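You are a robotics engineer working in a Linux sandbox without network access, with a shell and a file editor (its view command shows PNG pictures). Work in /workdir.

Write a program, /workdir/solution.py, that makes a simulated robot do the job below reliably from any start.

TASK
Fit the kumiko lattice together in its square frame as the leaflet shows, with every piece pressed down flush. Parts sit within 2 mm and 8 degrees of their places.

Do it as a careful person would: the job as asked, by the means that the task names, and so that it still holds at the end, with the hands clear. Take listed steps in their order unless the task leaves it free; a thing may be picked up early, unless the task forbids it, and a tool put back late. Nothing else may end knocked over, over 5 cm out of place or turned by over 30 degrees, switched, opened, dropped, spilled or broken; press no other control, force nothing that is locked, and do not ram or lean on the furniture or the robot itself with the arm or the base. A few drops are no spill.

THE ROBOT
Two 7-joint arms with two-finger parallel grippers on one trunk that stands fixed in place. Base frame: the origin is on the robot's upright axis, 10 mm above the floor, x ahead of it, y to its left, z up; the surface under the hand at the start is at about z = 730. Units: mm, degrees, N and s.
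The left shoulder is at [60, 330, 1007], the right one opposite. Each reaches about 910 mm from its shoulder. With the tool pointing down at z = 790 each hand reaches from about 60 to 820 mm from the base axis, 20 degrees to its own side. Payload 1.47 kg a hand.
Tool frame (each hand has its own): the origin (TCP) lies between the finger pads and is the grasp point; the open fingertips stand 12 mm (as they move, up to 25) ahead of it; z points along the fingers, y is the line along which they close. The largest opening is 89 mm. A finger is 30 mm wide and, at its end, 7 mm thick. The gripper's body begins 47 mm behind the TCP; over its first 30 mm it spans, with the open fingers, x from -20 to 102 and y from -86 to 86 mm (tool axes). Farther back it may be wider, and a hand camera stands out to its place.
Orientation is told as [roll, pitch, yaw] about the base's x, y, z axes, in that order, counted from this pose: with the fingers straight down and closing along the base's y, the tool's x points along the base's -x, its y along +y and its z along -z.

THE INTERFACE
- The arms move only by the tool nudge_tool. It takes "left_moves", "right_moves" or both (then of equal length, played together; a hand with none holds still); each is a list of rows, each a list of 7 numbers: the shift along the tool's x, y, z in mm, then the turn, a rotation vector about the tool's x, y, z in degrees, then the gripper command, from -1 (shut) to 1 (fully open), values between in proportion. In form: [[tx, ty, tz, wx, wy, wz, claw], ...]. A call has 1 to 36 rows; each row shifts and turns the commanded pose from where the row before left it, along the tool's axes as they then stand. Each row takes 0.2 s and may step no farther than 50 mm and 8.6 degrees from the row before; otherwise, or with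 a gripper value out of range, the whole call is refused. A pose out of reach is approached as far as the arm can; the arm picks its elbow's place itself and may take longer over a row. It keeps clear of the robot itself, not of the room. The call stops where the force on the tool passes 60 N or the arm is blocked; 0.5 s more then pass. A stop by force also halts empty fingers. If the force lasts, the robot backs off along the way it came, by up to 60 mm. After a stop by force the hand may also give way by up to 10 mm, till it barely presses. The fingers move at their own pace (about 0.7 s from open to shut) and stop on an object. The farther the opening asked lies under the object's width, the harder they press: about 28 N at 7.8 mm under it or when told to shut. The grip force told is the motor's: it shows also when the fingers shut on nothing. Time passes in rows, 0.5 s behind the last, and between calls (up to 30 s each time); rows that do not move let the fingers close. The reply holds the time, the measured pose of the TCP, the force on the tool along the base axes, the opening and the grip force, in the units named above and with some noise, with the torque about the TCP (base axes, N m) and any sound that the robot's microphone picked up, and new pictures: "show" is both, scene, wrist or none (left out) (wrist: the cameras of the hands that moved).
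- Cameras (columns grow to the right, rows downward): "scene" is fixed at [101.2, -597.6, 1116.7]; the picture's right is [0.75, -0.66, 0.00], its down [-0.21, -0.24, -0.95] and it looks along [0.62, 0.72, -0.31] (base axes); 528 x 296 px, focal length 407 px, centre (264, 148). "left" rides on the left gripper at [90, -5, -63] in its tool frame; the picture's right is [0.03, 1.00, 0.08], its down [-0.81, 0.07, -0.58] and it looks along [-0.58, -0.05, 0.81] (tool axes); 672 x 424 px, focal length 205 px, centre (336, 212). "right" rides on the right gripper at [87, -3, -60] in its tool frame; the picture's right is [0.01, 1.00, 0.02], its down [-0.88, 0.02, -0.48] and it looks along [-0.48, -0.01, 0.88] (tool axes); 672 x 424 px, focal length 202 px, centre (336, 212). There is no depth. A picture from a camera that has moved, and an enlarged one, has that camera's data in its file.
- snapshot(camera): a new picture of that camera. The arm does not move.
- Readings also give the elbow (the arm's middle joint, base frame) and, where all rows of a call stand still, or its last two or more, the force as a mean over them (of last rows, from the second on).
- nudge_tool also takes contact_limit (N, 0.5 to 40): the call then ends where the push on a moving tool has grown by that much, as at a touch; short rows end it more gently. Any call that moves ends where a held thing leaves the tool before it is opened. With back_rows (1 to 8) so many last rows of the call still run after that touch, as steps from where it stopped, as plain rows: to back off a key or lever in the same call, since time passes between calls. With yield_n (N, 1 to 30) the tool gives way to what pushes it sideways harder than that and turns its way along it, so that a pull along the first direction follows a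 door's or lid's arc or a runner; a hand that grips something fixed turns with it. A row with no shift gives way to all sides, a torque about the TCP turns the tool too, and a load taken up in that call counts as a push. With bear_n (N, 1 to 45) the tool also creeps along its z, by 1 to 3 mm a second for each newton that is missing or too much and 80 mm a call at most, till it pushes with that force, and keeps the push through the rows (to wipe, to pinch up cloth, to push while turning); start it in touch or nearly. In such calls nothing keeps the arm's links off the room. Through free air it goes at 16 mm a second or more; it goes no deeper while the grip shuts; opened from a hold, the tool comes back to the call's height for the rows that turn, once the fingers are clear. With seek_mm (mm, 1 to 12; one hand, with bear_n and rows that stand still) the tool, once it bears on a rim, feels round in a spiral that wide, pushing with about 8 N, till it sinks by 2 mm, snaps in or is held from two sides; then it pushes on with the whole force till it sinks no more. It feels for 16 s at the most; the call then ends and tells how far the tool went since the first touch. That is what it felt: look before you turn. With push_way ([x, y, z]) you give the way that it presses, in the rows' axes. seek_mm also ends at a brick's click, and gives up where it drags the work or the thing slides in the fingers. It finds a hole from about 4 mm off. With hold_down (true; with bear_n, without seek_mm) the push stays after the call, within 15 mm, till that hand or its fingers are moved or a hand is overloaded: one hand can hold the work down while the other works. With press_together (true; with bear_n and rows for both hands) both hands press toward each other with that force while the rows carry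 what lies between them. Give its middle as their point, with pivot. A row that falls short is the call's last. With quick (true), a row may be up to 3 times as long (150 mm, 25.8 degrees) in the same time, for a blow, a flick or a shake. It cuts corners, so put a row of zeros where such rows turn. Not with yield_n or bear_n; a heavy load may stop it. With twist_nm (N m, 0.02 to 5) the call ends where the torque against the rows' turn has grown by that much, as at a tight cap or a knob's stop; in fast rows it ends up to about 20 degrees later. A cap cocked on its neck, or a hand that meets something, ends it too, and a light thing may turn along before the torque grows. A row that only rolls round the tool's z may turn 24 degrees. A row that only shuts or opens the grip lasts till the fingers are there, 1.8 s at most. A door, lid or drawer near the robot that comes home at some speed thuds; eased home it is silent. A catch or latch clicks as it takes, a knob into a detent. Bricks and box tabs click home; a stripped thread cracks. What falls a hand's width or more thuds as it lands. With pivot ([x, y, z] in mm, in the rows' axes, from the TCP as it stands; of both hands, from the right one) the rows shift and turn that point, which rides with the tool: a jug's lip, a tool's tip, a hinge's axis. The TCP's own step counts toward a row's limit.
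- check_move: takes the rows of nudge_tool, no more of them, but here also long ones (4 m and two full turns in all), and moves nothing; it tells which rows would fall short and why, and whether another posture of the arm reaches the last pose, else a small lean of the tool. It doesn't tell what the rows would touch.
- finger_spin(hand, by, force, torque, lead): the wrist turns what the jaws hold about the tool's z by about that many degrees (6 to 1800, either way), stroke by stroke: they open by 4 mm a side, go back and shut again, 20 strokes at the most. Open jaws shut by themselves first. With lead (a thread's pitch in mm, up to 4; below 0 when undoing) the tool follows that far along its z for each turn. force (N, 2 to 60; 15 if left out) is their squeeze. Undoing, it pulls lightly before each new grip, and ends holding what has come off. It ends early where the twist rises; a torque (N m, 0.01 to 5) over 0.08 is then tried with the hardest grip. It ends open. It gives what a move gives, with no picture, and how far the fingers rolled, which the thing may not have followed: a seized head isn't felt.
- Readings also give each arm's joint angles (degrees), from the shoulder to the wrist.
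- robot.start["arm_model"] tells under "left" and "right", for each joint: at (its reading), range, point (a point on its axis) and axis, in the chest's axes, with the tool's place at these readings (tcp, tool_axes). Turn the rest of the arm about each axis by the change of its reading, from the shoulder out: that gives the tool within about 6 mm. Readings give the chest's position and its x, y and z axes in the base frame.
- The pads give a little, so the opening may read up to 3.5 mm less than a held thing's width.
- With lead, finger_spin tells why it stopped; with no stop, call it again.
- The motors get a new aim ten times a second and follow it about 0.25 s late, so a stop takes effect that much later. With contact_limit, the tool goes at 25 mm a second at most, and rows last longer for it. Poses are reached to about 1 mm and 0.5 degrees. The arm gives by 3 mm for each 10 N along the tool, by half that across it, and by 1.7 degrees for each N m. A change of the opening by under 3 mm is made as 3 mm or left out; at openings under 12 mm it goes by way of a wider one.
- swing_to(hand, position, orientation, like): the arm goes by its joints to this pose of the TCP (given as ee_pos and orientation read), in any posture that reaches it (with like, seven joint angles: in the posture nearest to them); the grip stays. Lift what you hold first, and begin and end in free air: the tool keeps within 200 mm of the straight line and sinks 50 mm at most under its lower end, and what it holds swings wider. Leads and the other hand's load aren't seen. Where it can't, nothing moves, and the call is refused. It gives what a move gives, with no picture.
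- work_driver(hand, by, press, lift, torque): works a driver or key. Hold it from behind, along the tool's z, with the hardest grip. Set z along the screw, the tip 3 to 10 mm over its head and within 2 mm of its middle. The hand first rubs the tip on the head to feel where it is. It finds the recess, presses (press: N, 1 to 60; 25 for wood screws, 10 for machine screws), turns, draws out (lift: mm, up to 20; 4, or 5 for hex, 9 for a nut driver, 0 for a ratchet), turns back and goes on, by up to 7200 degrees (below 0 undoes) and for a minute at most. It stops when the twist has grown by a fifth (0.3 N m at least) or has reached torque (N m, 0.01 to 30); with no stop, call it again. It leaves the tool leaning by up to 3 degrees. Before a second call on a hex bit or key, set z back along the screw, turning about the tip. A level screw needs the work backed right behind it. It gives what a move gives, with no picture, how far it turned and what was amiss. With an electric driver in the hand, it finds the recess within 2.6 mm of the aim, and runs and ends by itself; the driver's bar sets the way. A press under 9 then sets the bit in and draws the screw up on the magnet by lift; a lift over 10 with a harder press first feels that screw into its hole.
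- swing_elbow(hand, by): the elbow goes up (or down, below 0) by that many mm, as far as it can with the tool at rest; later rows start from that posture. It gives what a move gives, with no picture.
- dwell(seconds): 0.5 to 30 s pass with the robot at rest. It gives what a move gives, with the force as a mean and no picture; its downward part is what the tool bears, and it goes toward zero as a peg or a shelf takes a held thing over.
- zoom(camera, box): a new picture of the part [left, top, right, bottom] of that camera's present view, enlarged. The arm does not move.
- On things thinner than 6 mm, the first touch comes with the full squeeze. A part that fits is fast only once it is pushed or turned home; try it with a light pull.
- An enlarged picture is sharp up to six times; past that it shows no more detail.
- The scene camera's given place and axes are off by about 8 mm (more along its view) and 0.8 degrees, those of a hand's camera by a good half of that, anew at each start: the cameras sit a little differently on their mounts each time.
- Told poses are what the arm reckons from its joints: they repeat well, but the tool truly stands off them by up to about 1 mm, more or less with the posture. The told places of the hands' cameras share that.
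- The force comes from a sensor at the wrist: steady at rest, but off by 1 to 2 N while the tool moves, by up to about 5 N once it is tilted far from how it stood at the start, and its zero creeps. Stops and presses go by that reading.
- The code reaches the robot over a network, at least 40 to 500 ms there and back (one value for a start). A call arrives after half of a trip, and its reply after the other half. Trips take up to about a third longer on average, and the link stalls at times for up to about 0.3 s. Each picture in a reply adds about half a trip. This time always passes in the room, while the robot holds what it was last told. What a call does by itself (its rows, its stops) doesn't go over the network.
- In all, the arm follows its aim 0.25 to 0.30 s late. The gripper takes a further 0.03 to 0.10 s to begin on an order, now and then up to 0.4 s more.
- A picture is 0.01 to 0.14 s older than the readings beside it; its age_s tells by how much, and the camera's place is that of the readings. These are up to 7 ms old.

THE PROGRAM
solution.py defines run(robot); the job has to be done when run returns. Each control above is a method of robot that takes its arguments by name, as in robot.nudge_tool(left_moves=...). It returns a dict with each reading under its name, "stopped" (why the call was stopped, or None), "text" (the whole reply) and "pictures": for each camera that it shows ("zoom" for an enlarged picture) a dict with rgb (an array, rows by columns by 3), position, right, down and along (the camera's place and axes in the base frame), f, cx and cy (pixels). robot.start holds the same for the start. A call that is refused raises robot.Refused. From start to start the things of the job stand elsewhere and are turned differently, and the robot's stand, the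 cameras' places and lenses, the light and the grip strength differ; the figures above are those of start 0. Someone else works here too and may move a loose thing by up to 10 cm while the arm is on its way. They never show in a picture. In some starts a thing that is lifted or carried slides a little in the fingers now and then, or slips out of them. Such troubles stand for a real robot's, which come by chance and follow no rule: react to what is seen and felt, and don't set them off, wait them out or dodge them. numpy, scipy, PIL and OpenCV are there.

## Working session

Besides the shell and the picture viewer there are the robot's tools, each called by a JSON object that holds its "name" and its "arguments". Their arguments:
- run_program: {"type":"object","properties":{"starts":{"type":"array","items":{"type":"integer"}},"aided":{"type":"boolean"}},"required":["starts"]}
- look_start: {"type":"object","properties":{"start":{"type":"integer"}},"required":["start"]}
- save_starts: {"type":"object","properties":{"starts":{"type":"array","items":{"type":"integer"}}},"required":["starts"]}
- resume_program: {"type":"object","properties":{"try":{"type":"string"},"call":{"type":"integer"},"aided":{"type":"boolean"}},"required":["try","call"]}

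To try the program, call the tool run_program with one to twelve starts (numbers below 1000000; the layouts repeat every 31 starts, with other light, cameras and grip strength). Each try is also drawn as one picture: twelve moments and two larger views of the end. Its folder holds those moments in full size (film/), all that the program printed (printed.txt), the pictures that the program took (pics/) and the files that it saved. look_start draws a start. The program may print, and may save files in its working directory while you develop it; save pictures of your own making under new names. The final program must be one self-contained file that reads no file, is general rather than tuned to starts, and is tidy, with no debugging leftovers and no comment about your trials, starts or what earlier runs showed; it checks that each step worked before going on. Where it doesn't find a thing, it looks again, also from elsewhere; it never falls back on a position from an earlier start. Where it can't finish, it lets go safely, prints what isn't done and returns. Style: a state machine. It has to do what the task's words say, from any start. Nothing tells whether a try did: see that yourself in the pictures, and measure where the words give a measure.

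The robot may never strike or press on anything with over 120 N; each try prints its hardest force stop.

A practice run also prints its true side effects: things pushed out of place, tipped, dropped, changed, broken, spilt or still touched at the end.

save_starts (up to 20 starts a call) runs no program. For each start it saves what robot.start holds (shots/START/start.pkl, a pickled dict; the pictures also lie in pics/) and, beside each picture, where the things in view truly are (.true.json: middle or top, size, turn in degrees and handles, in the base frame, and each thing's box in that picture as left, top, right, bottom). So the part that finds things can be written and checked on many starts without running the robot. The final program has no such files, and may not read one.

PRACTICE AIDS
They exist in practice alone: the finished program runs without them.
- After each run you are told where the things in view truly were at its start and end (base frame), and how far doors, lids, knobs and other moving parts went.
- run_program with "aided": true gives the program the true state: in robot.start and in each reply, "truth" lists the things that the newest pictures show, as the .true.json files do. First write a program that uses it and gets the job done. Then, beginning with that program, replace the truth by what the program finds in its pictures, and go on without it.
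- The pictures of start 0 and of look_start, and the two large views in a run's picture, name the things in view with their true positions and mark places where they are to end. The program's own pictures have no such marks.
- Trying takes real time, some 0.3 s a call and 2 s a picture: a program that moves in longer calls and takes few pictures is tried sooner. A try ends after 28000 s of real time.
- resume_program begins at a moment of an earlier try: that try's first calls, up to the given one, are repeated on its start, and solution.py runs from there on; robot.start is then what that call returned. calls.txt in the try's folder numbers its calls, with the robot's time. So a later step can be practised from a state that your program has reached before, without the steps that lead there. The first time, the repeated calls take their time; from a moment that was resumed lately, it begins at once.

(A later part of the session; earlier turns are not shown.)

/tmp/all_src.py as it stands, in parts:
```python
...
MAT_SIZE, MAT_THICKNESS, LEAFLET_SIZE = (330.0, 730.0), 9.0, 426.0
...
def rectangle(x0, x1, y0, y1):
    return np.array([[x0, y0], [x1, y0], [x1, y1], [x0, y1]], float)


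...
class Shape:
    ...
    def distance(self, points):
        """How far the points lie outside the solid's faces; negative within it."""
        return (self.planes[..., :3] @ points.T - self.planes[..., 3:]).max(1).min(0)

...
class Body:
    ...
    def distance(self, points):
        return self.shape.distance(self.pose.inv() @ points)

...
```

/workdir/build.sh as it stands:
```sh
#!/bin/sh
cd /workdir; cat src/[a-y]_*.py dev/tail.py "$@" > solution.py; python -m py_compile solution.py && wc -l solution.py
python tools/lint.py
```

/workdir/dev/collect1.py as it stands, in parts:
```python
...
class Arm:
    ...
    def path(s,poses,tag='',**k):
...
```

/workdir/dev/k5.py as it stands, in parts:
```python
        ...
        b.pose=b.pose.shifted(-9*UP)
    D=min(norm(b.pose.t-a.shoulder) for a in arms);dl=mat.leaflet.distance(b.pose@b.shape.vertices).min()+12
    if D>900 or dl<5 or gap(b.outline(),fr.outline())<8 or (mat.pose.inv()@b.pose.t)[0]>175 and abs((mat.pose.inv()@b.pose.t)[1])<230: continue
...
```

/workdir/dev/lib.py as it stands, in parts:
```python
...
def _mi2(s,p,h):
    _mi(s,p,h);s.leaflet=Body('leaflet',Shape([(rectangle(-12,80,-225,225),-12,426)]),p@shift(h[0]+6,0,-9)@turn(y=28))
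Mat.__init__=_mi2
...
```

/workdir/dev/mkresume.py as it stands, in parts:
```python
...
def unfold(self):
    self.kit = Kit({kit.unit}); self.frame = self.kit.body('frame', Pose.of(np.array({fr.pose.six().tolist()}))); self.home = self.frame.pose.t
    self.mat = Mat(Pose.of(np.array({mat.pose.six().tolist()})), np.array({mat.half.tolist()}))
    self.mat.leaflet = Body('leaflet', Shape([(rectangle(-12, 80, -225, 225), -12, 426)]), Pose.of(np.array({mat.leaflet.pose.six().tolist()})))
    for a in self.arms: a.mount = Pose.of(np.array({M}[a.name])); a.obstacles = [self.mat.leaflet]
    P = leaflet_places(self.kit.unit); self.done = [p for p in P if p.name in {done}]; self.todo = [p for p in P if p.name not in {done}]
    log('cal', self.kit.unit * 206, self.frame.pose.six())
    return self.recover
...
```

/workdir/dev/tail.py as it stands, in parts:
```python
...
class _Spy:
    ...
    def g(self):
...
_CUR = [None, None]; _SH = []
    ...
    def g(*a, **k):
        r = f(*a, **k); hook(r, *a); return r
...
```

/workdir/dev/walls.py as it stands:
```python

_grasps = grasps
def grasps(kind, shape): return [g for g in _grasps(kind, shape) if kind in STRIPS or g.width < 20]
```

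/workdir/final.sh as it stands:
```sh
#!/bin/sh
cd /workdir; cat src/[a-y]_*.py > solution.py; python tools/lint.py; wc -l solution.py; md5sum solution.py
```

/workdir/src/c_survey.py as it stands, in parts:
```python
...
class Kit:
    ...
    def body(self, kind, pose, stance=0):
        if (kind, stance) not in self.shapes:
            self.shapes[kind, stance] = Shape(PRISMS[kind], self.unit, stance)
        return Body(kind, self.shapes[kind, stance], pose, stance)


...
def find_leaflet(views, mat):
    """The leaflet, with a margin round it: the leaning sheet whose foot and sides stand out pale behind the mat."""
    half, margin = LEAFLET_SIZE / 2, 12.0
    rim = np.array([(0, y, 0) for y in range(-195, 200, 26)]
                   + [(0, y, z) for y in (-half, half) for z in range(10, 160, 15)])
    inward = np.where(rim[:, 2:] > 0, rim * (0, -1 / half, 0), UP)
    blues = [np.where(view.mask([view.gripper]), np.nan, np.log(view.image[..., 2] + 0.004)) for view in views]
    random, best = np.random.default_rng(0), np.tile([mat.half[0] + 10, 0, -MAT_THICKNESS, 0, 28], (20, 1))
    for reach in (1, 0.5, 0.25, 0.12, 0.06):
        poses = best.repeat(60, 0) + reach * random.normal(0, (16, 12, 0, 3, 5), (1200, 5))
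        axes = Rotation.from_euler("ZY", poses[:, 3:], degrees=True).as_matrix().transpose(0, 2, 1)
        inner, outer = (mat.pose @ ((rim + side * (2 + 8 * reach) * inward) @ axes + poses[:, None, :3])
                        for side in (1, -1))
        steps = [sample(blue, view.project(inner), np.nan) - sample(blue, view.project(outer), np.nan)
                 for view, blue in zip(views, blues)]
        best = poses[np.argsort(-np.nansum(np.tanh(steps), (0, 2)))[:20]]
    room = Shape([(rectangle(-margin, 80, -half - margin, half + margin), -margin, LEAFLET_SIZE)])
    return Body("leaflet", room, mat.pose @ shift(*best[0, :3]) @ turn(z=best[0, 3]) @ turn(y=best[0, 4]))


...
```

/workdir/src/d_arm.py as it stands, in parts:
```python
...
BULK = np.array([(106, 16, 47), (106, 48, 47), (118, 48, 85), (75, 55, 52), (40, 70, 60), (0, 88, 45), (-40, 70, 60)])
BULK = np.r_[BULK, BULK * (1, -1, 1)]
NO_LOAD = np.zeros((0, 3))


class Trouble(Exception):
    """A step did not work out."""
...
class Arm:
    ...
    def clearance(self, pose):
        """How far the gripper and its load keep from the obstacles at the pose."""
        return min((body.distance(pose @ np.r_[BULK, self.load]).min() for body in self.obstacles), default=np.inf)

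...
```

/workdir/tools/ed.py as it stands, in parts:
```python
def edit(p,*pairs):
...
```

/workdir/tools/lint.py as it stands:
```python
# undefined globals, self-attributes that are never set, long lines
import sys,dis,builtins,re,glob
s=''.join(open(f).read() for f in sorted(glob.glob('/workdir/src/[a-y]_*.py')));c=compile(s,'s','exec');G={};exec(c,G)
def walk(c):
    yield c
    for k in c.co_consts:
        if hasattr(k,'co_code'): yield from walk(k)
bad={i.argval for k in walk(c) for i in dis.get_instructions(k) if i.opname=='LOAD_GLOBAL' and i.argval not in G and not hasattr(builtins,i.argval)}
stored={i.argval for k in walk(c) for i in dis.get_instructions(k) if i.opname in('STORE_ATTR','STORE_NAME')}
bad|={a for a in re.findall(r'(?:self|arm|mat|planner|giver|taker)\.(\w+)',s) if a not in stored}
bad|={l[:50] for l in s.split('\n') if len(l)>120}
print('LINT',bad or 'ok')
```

```bash
cd /workdir && python3 - <<'EOF'
import sys; sys.path.insert(0,'tools')
from ed import edit
edit('src/c_survey.py',("half, margin = LEAFLET_SIZE / 2, 12.0","half, margin = LEAFLET_SIZE / 2, 3.0"))
edit('src/d_arm.py',("NO_LOAD = np.zeros((0, 3))\n","NO_LOAD = np.zeros((0, 3))\n# The least distance, in mm, that they and the load keep from an obstacle.\nBERTH = 9.0\n"),
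("""        \"\"\"How far the gripper and its load keep from the obstacles at the pose.\"\"\"
        return min((body.distance(pose @ np.r_[BULK, self.load]).min() for body in self.obstacles), default=np.inf)""",
"""        \"\"\"How much room the gripper and its load have to spare from the obstacles at the pose.\"\"\"
        points = pose @ np.r_[BULK, self.load]
        return min((body.distance(points).min() for body in self.obstacles), default=np.inf) - BERTH"""),
("that they and the load keep","that the gripper and its load keep"))
edit('dev/lib.py',("rectangle(-12,80,-225,225),-12,426","rectangle(-3,80,-216,216),-3,426"))
edit('dev/mkresume.py',("rectangle(-12, 80, -225, 225), -12, 426","rectangle(-3, 80, -216, 216), -3, 426"))
edit('dev/k5.py',(".min()+12",".min()+3"))
EOF
cat > dev/tips.py <<'EOF'

_grasps = grasps
def grasps(kind, shape): return [g for g in _grasps(kind, shape) if kind != 'cross' or g.width > 20 or _CUR[1].setbacks or _CUR[1].tries["grasping"] > 1]
EOF
./build.sh; cd dev; timeout 550 python3 k5.py cross 0 400 > /tmp/a1 & timeout 550 python3 k5.py bar 0 300 > /tmp/a2; wait; cat /tmp/a1 /tmp/a2; python3 k4.py | tail -8
```

```text
1888 solution.py
LINT ok
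cross 0 52s fail 5/400 by D: [(720, '0/69'), (750, '0/75'), (780, '0/76'), (810, '0/82'), (840, '1/36'), (870, '4/25')]
D,angle,leaflet,frame,x,y: [(869, 75, 33, 166, 210, -284), (873, 74, 50, 170, 185, -300), (886, 72, 69, 209, 216, 317), (888, 58, 126, 224, 183, -371), (895, 56, 162, 277, 221, -403)]
bar 0 29s fail 10/300 by D: [(720, '0/58'), (750, '0/61'), (780, '0/51'), (810, '0/59'), (840, '6/26'), (870, '4/14')]
D,angle,leaflet,frame,x,y: [(843, 83, 30, 11, 138, 216), (844, 80, 24, 17, 143, -111), (847, 88, 10, 128, 209, -318), (849, 79, 100, 217, 218, 409), (859, 83, 23, 55, 159, 266), (868, 76, 84, 183, 160, 391), (886, 72, 12, 170, 216, 317), (888, 75, 89, 207, 192, 387), (889, 70, 91, 200, 219, -406), (896, 85, 76, 167, 203, -394)]
('L l57 d11 m-1 c9.5', 'carry', 'w48', 'slack 18 clr 8') 3.7s
('L l57 d11 m-1 c9.6', 'carry', 'w48', 'slack 17 clr 8') 3.8s
('L l57 d11 m-1 c8.2', 'carry', 'w48', 'slack 23 clr 15') 3.4s
('L l50 d11 m-15 c9.7', 'carry', 'w5', 'slack 20 clr 14') 3.9s
('L l57 d11 m-3 c9.5', 'carry', 'w48', 'slack 20 clr 8') 3.8s
('L l57 d11 m-1 c8.6', 'carry', 'w48', 'slack 20 clr 12') 3.5s
('L l50 d11 m-15 c10.2', 'carry', 'w5', 'slack 11 clr 11') 4.2s
('L l57 d9 m-3 c12.5', 'carry', 'w53', 'slack 14 clr 29') 4.6s
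```

{"name": "run_program", "arguments": {"starts": [29]}}

```text
start 29: the program ran to its end; ended at 1026 s after 548 calls; force stops 0; side effects: none; picture: runs/035_start29/film.png
truly, at the start (base frame, mm): lattice frame middle [694.0, 74.0, 757.0], turned -86.0 degrees; long bar middle [660.0, 221.0, 752.0], turned -5.0 degrees; long bar middle [657.0, 271.0, 752.0], turned 5.0 degrees; long bar middle [690.0, 298.0, 752.0], turned -167.0 degrees; long bar middle [651.0, 360.0, 752.0], turned -173.0 degrees; cross piece middle [757.0, -78.0, 752.0], turned -137.0 degrees; cross piece middle [745.0, -123.0, 752.0], turned -159.0 degrees; cross piece middle [850.0, -110.0, 752.0], turned -75.0 degrees; cross piece middle [753.0, -284.0, 752.0], turned 30.0 degrees; cross piece middle [643.0, -78.0, 752.0], turned 172.0 degrees; cross piece middle [669.0, -116.0, 752.0], turned -165.0 degrees; cross piece middle [655.0, -153.0, 752.0], turned -178.0 degrees; cross piece middle [643.0, -193.0, 752.0], turned -180.0 degrees; green diamond middle [441.0, 322.0, 743.0], turned -121.0 degrees; green diamond middle [613.0, 449.0, 751.0], turned -163.0 degrees; green diamond middle [705.0, 414.0, 752.0], turned -86.0 degrees
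truly, at the end (base frame, mm): lattice frame middle [695.0, 73.0, 757.0], turned -86.0 degrees; long bar middle [727.0, 76.0, 763.0], turned -85.0 degrees; long bar middle [661.0, 71.0, 763.0], turned 95.0 degrees; long bar middle [692.0, 107.0, 763.0], turned -176.0 degrees; long bar middle [697.0, 41.0, 763.0], turned -175.0 degrees; cross piece middle [766.0, 13.0, 763.0], turned -41.0 degrees; cross piece middle [623.0, 134.0, 763.0], turned -41.0 degrees; cross piece middle [634.0, 2.0, 763.0], turned 50.0 degrees; cross piece middle [755.0, 145.0, 763.0], turned 49.0 degrees; cross piece middle [755.0, 145.0, 763.0], turned 139.0 degrees; cross piece middle [623.0, 134.0, 763.0], turned -131.0 degrees; cross piece middle [634.0, 3.0, 763.0], turned -41.0 degrees; cross piece middle [766.0, 12.0, 763.0], turned -130.0 degrees; green diamond middle [689.0, 139.0, 763.0], turned -176.0 degrees; green diamond middle [760.0, 79.0, 763.0], turned 95.0 degrees; green diamond middle [629.0, 68.0, 763.0], turned -86.0 degrees
The lattice is complete.
```

```bash
cd /workdir; python3 tools/ev.py 035; grep "plan \|leaflet\|RES sank\|wiggle" runs/035_start29/log.txt | cut -c1-150
```

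```text
29 [548] 1026s F11 v0.50 p-1.2..0.9 i0.70/1.7 found17 slid-3@92 set_down@207 set_down@251 set_down@295 rev0.96 => The lattice is complete.
[51] leaflet [ 20.37 -32.7   -9.    -0.2   28.72   0.79] mat [692.94  72.7  742.67   0.     0.     4.5 ] [159. 375.]
[51] plan L l8 d15 m-9 c1.9 op 17.9 at [659.4 221.5 752.    0.1  -0.   -4.9]
[62] held vs plan [ 0.2  -0.3   0.44  0.09 -0.11  0.09] off [-0.12 -0.41 22.5  -0.07 -0.24  0.  ]
[64] RES sank to [0.16 0.24 0.32 0.22 0.16 0.04]
[81] plan L l0 d15 m73 c3.2 op 15.9 at [656.4 270.8 751.8  -0.1  -0.    4.7]
[92] held vs plan [ 0.04 -0.18 -3.37  0.03 -1.91  0.03] off [-0.07  0.29 17.86  0.04 -2.03 -0.11]
[93] RES sank to [-0.14  0.02  1.22 -0.26 -0.03  0.19]
[110] plan L l0 d15 m0 c1.3 op 17.9 at [690.1 298.2 752.   -0.1  -0.   13.4]
[121] held vs plan [-0.12 -0.45 -0.97  0.06  0.16 -0.08] off [ 0.28  0.59 22.2   0.2   0.18 -0.07]
[123] RES wiggle 1.6 from 8.4
[124] RES sank to [-0.54 -0.08  1.11 -0.2   0.48 -0.37]
[139] plan L l0 d15 m-8 c1.5 op 17.9 at [650.7 359.7 751.8   0.   -0.    7. ]
[150] held vs plan [-0.69 -0.55  0.1   0.08  0.23 -0.06] off [-1.39  0.01 22.12  0.14  0.21 -0.4 ]
[152] RES wiggle 1.6 from 7.7
[153] RES sank to [-0.19  0.15 -0.1   0.14  0.41 -0.01]
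[168] plan R l43 d15 m0 c3.7 op 15.7 at [ 752.6 -284.5  751.8    0.     0.    29.4]
[181] held vs plan [ 0.23  0.1  -0.56  0.2   0.01  0.4 ] off [ 0.19  0.93 23.09  0.22 -0.17  0.09]
[183] RES sank to [ 0.43  0.37  0.79 -0.29 -0.16 -0.39]
[198] plan R l15 d15 m2 c5.0 op 15.7 at [756.6 -77.5 751.9   0.    0.   43.3]
[210] plan L l22 d15 m0 c2.6 op 15.7 at [494.3  -3.1 742.5   0.    0.   94.5]
[223] held vs plan [ 0.07 -0.24  1.01  0.1  -0.03  0.15] off [ 1.44 -0.51 24.32  0.14 -0.11  0.36]
[225] RES sank to [ 0.32 -0.65  0.81  0.04 -0.01  0.02]
[240] plan R l8 d15 m3 c2.9 op 15.7 at [ 745.5 -123.3  752.1   -0.9    0.3   21.2]
[254] plan L l0 d15 m0 c1.1 op 15.7 at [494.3  -3.1 742.5   0.    0.   94.5]
[267] held vs plan [ 0.56 -0.54  0.16  0.01 -0.11  0.06] off [ 1.01 -0.74 24.27  0.03 -0.4   0.38]
[269] RES sank to [ 0.32  0.78  0.46  0.12  0.1  -0.12]
[284] plan R l36 d15 m0 c8.6 op 88.3 at [ 849.7 -110.   751.5    0.     0.   -75.3]
[298] plan L l0 d15 m0 c1.2 op 15.7 at [494.3  -3.1 742.5   0.    0.  -85.5]
[311] held vs plan [ 0.91 -0.13  0.7  -0.12  0.03 -0.07] off [-0.11 -0.7  24.01 -0.25  0.07 -0.13]
[313] RES sank to [ 0.35  0.08  0.81  0.25 -0.13 -0.13]
[328] plan L l15 d15 m-11 c3.7 op 15.7 at [643.5 -78.2 751.9  -0.1  -0.   -7.7]
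[339] held vs plan [ 0.71 -0.73  0.16  0.06 -0.19  0.11] off [ 0.72  0.5  22.07 -0.15 -0.12 -0.12]
[341] RES sank to [ 0.2   0.07 12.94 -0.15  0.38  0.38]
[351] plan R l22 d15 m-12 c3.6 op 15.7 at [ 642.8 -193.   751.9   -0.    -0.     0.2]
[364] held vs plan [-0.58  0.26 -0.58  0.28 -0.05  0.07] off [-1.2   0.86 21.62  0.29 -0.24 -0.15]
[366] RES sank to [-0.59 -0.08  8.39 -0.18 -0.14  0.36]
[376] plan R l22 d15 m18 c3.7 op 15.7 at [ 669.2 -116.8  752.1   -0.    -0.    15.8]
[387] held vs plan [-1.09  0.03 -0.52 -0.08 -0.08 -0.08] off [ 0.43  0.34 22.12 -0.18 -0.25 -0.3 ]
[389] RES sank to [-0.61  0.44 12.16 -0.09  0.24  0.24]
[399] plan R l10 d15 m7 c3.1 op 15.7 at [ 654.9 -153.5  752.1   -0.     0.     1.7]
[410] held vs plan [-0.27  0.12 -0.51  0.03  0.07  0.04] off [-0.78  0.21 21.73 -0.17 -0.17  0.13]
[412] RES sank to [-0.2   0.1  12.72  0.32  0.33  0.04]
[422] plan L l36 d15 m0 c4.0 op 60.1 at [612.9 448.8 751.  -17.4   1.3  17.5]
[435] held vs plan [ 0.15 -0.31  0.24  0.29 -0.16  0.  ] off [-0.76  0.08 20.91 -0.03 -0.33 -0.24]
[437] RES sank to [ 0.58  0.34 12.32 -0.03 -0.33 -0.34]
[447] plan L l0 d12 m0 c3.1 op 60.1 at [705.4 413.6 751.7  -0.1  -0.1   4.5]
[459] held vs plan [-0.8  -1.24 -0.01  1.47 -1.68 -0.  ] off [-0.55 -0.96 22.16  1.59 -1.72 -0.02]
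[461] RES sank to [-0.48 -0.02 13.14  0.04 -0.03 -0.03]
[471] plan L l0 d12 m0 c3.3 op 60.1 at [440.7 321.3 742.6  -0.   -0.   59.3]
[482] held vs plan [ 0.15 -0.14 -0.12 -0.21  0.04  0.04] off [ 0.56 -0.64 23.67  0.11  0.43 -0.13]
[484] RES sank to [-0.32 -0.55 11.87 -0.18  0.15 -0.13]
[494] plan R l29 d15 m3 c4.0 op 60.1 at [ 659.1 -297.4  751.8    0.    -0.    56.4]
[507] held vs plan [ 0.04 -1.   -1.02  0.29 -0.03  0.4 ] off [-0.26 -0.13 23.42  0.23  0.03  0.44]
[509] RES sank to [-0.31 -0.14 12.23  0.16  0.1  -0.06]
[519] plan L l15 d12 m0 c6.0 op 65.1 at [796.8 429.9 751.6  -0.   -0.    0. ]
[532] held vs plan [-0.31  0.   -0.81 -0.1  -0.45 -0.01] off [-0.03 -0.34 22.31 -0.23 -0.31  0.28]
[534] RES sank to [ 0.   -0.18 12.84 -0.13  0.09 -0.19]
```

```bash
cd /workdir && ./build.sh dev/tips.py
```

```text
1891 solution.py
LINT ok
```

{"name": "run_program", "arguments": {"starts": [52,59]}}

```text
start 52: the program ran to its end; ended at 972 s after 543 calls; force stops 0; side effects: none; picture: runs/036_start52/film.png
truly, at the start (base frame, mm): lattice frame middle [624.0, 33.0, 753.0], turned 82.0 degrees; long bar middle [719.0, 161.0, 748.0], turned -179.0 degrees; long bar middle [707.0, 217.0, 748.0], turned -7.0 degrees; long bar middle [722.0, 239.0, 748.0], turned -8.0 degrees; long bar middle [704.0, 292.0, 748.0], turned -20.0 degrees; cross piece middle [713.0, -134.0, 748.0], turned -25.0 degrees; cross piece middle [713.0, -197.0, 748.0], turned 28.0 degrees; cross piece middle [789.0, -225.0, 748.0], turned -97.0 degrees; cross piece middle [742.0, -253.0, 748.0], turned -45.0 degrees; cross piece middle [610.0, -99.0, 748.0], turned 2.0 degrees; cross piece middle [576.0, -159.0, 748.0], turned -166.0 degrees; cross piece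 middle [597.0, -199.0, 748.0], turned 177.0 degrees; cross piece middle [585.0, -225.0, 748.0], turned -177.0 degrees; green diamond middle [545.0, 238.0, 748.0], turned -15.0 degrees; green diamond middle [684.0, 393.0, 748.0], turned -112.0 degrees; green diamond middle [739.0, 345.0, 748.0], turned 166.0 degrees
truly, at the end (base frame, mm): lattice frame middle [624.0, 33.0, 753.0], turned 82.0 degrees; long bar middle [655.0, 29.0, 758.0], turned -98.0 degrees; long bar middle [593.0, 38.0, 758.0], turned -98.0 degrees; long bar middle [620.0, 3.0, 758.0], turned -8.0 degrees; long bar middle [629.0, 64.0, 758.0], turned -8.0 degrees; cross piece middle [677.0, -37.0, 758.0], turned -53.0 degrees; cross piece middle [695.0, 85.0, 758.0], turned 37.0 degrees; cross piece middle [554.0, -19.0, 758.0], turned -143.0 degrees; cross piece middle [572.0, 103.0, 758.0], turned -53.0 degrees; cross piece middle [554.0, -19.0, 758.0], turned 126.0 degrees; cross piece middle [695.0, 85.0, 758.0], turned -53.0 degrees; cross piece middle [677.0, -37.0, 758.0], turned -144.0 degrees; cross piece middle [572.0, 104.0, 758.0], turned 36.0 degrees; green diamond middle [686.0, 24.0, 758.0], turned 82.0 degrees; green diamond middle [563.0, 42.0, 758.0], turned -8.0 degrees; green diamond middle [633.0, 95.0, 758.0], turned 82.0 degrees
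The lattice is complete.

start 59: the program ran to its end; ended at 1214 s after 608 calls; force stops 0; side effects: none; picture: runs/036_start59/film.png
truly, at the start (base frame, mm): lattice frame middle [686.0, 6.0, 760.0], turned -97.0 degrees; long bar middle [657.0, 156.0, 754.0], turned -8.0 degrees; long bar middle [721.0, 185.0, 754.0], turned -5.0 degrees; long bar middle [712.0, 220.0, 754.0], turned -9.0 degrees; long bar middle [710.0, 264.0, 754.0], turned 4.0 degrees; cross piece middle [737.0, -158.0, 754.0], turned -25.0 degrees; cross piece middle [745.0, -199.0, 754.0], turned 11.0 degrees; cross piece middle [736.0, -273.0, 754.0], turned 64.0 degrees; cross piece middle [790.0, -305.0, 754.0], turned -1.0 degrees; cross piece middle [614.0, -146.0, 754.0], turned -18.0 degrees; cross piece middle [631.0, -179.0, 754.0], turned -5.0 degrees; cross piece middle [610.0, -204.0, 754.0], turned -10.0 degrees; cross piece middle [614.0, -261.0, 754.0], turned -163.0 degrees; green diamond middle [504.0, 262.0, 746.0], turned -132.0 degrees; green diamond middle [691.0, 374.0, 752.0], turned 26.0 degrees; green diamond middle [763.0, 326.0, 754.0], turned 130.0 degrees
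truly, at the end (base frame, mm): lattice frame middle [687.0, 6.0, 760.0], turned -97.0 degrees; long bar middle [652.0, 11.0, 766.0], turned 83.0 degrees; long bar middle [721.0, 2.0, 766.0], turned -97.0 degrees; long bar middle [682.0, -28.0, 766.0], turned -7.0 degrees; long bar middle [691.0, 41.0, 766.0], turned -7.0 degrees; cross piece middle [626.0, 84.0, 766.0], turned -52.0 degrees; cross piece middle [747.0, -71.0, 766.0], turned 128.0 degrees; cross piece middle [764.0, 67.0, 766.0], turned 38.0 degrees; cross piece middle [609.0, -54.0, 766.0], turned 38.0 degrees; cross piece middle [609.0, -54.0, 766.0], turned 128.0 degrees; cross piece middle [626.0, 84.0, 766.0], turned -143.0 degrees; cross piece middle [747.0, -71.0, 766.0], turned 38.0 degrees; cross piece middle [764.0, 67.0, 766.0], turned -53.0 degrees; green diamond middle [617.0, 15.0, 766.0], turned -7.0 degrees; green diamond middle [756.0, -2.0, 766.0], turned -7.0 degrees; green diamond middle [695.0, 76.0, 766.0], turned 83.0 degrees
Setback in line_up: letting the piece in did not succeed
Setback in choose: there is no way to take a piece for the near right lower cross piece
The lattice is complete.
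```

```bash
cd /workdir; python3 tools/ev.py 036; grep "\] plan " runs/036_start52/log.txt | cut -c1-110 | tail -15; echo; grep "plan \|RES sank\|wiggle\|TROUBLE\|NOTE" runs/036_start59/log.txt | cut -c1-140 | sed -n '13,60p'
```

```text
52 [543] 972s F13 v0.53 p-0.8..0.6 i0.67/1.2 found16 found17 set_down@119 rev1.00 => The lattice is complete.
59 [608] 1214s F12 v0.46 p-0.9..0.8 i0.59/1.7 found17 slid-2@95 set_down@181 w2.0@230 w2.5@231 w2.0@236 w2.5@237 w2.0@242 w2.5@243 {244 TROUBLE letting the piece in did not succeed} set_down@251 found12 {332 TROUBLE there is no way to take a piece for the near right lower cross piece} found10 rev1.00 => The lattice is complete.
[153] plan L l0 d14 m-8 c1.5 op 17.3 at [703.3 292.7 748.4  -0.    0.  -20.2]
[182] plan L l0 d14 m0 c1.3 op 17.3 at [722.3 239.2 748.2   0.    0.1  -7.8]
[210] plan L l43 d11 m0 c11.9 op 83.3 at [ 713.3 -196.8  748.3   -0.     0.    28.5]
[238] plan R l0 d11 m0 c8.7 op 83.3 at [ 713.3 -133.9  748.    -0.     0.   -25. ]
[268] plan R l0 d11 m0 c9.1 op 83.3 at [ 741.7 -252.5  748.1    0.    -0.   -45.2]
[296] plan R l29 d11 m0 c10.7 op 83.3 at [ 789.2 -223.7  748.1    0.    -0.   -96.5]
[324] plan L l8 d14 m0 c8.6 op 83.3 at [ 576.4 -157.9  748.3    0.     0.    13.9]
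[349] plan R l0 d11 m0 c8.2 op 83.3 at [ 596.7 -197.9  748.1    0.    -0.    -2.5]
[374] plan R l0 d11 m0 c8.1 op 83.3 at [ 585.4 -225.7  748.2   -0.     0.     3.3]
[397] plan R l0 d11 m0 c8.7 op 82.6 at [610.1 -98.2 748.2  -0.    0.    1.7]
[420] plan L l0 d11 m0 c3.4 op 56.9 at [544.3 238.9 748.2  -0.    0.   75. ]
[445] plan L l0 d11 m0 c3.2 op 56.9 at [682.9 393.1 748.2  -0.    0.   68.4]
[468] plan L l0 d11 m0 c3.3 op 56.9 at [739.3 344.8 748.   -0.1   0.1  76.1]
[491] plan L l50 d11 m-15 c9.9 op 13.5 at [904.6 247.6 742.6   5.6   7.8  58.6]
[514] plan R l0 d11 m0 c5.1 op 61.5 at [ 612.6 -354.5  744.9   12.5   -1.1   -0. ]

[155] RES sank to [-0.48  0.13 -0.28  0.03 -0.04 -0.04]
[170] plan R l0 d16 m0 c14.9 op 88.8 at [ 736.  -273.2  755.1   -0.    -0.    64.4]
[184] plan L l22 d13 m0 c9.4 op 88.8 at [495.   -9.8 745.8   0.    0.   85. ]
[197] held vs plan [-0.22  0.42 -0.97  0.64 -0.04 -0.07] off [-0.46  0.16 24.19  0.62  0.16 -0.08]
[199] RES sank to [ 0.35  0.18 13.42  0.12 -0.03 -0.05]
[214] plan R l8 d13 m0 c9.9 op 88.8 at [ 744.8 -199.1  755.1   -0.    -0.    10.5]
[227] held vs plan [ 0.1   1.91  0.4  -0.06  0.07  0.03] off [-0.78  2.19 22.35 -0.04 -0.2   0.31]
[229] RES wiggle 1.6 from 20.2
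[230] RES wiggle 2.0 from 20.7
[231] RES wiggle 2.5 from 20.3
[232] RES sank to [-1.46 -0.43 20.28 -0.25  0.1   0.15]
[234] held vs plan [-0.25  2.35  0.05 -0.15  0.1   0.01] off [-1.8  -0.03 20.42 -0.35 -0.01  0.25]
[235] RES wiggle 1.6 from 20.2
[236] RES wiggle 2.0 from 20.3
[237] RES wiggle 2.5 from 20.7
[238] RES sank to [ 1.1  -0.61 20.38  0.16  0.38  0.01]
[240] held vs plan [-0.14  2.12  0.15 -0.23  0.28  0.14] off [ 1.02 -0.76 20.39  0.06  0.59  0.12]
[241] RES wiggle 1.6 from 19.7
[242] RES wiggle 2.0 from 19.2
[243] RES wiggle 2.5 from 20.4
[244] RES sank to [ 0.96 -0.04 20.41 -0.14 -0.   -0.07]
[244] TROUBLE letting the piece in did not succeed
[274] plan L l29 d16 m-2 c2.9 op 16.1 at [494.   -8.7 745.9   0.   -0.  -90.6]
[285] held vs plan [ 0.28 -0.11  0.04 -0.25 -0.39 -0.01] off [ 0.65 -0.14 23.51 -0.37 -0.55  0.07]
[287] RES sank to [-0.14  0.27  0.64 -0.02  0.05  0.06]
[302] plan R l0 d13 m0 c9.1 op 88.8 at [ 737.5 -158.   755.    -0.    -0.   -25.1]
[315] held vs plan [-0.22  0.01 -0.98  0.55 -0.26 -0.12] off [-0.59  0.16 24.01  0.69 -0.46 -0.32]
[317] RES sank to [ 0.14 -0.19 12.8  -0.11 -0.06  0.17]
[332] TROUBLE there is no way to take a piece for the near right lower cross piece
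[355] plan R l8 d16 m-2 c1.8 op 16.1 at [ 790.  -304.6  755.    -0.    -0.    -0.9]
[368] held vs plan [ 0.54  0.17  0.47 -0.24 -0.45 -0.1 ] off [-0.24  0.06 23.02 -0.86 -0.5  -0.2 ]
[370] RES sank to [0.24 0.46 1.37 0.13 0.21 0.03]
[385] plan R l36 d13 m0 c9.8 op 88.8 at [ 613.9 -261.1  754.9   -0.     0.    17.4]
[396] held vs plan [ 0.11  0.54  0.61 -0.04 -0.02  0.06] off [ 0.23  0.87 22.73  0.08  0.19 -0.06]
[398] RES sank to [-0.03 -0.08 13.53  0.08  0.19 -0.06]
[408] plan L l36 d13 m0 c10.4 op 88.8 at [ 610.  -203.4  754.9   -0.1    0.   -10.5]
[421] held vs plan [ 0.13  0.65 -0.28  0.66 -0.05 -0.06] off [ 0.65  1.27 22.9   0.64  0.12 -0.11]
[423] RES sank to [ 0.01  0.09 13.11  0.04  0.04  0.33]
[433] plan R l0 d13 m0 c8.1 op 88.8 at [ 631.3 -179.   755.4   -0.    -0.    -5.1]
[447] held vs plan [ 0.32  1.01 -0.28  0.47  0.11  0.06] off [-0.5   0.99 22.14  0.16  0.07  0.25]
[449] RES wiggle 1.6 from 17.0
[450] RES sank to [-0.37  0.79 12.86 -0.14  0.17 -0.05]
[460] plan R l10 d16 m0 c8.0 op 88.8 at [ 614.4 -145.7  755.3   -0.1    0.   -18.2]
[472] held vs plan [-0.13 -0.22 -0.78  0.22  0.26  0.11] off [-0.26  0.16 23.07  0.29  0.03  0.11]
[474] RES sank to [ 0.21  0.62 14.44 -0.21 -0.17  0.05]
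[484] plan L l29 d16 m1 c3.8 op 62.9 at [691.4 374.5 752.1 -11.6   3.9  26.9]
[497] held vs plan [-0.44  0.02  0.52  0.13 -0.22  0.22] off [-0.31  0.81 23.74 -0.26 -0.21 -0.  ]
[499] RES sank to [-0.71 -0.29 13.55 -0.08  0.24 -0.06]
```

```bash
cd /workdir && ./final.sh && cp solution.py /tmp/final_v3.py && ./build.sh
```

```text
LINT ok
1795 solution.py
4a6188e37db99df6c3710a6b53ce5af7  solution.py
1888 solution.py
LINT ok
```

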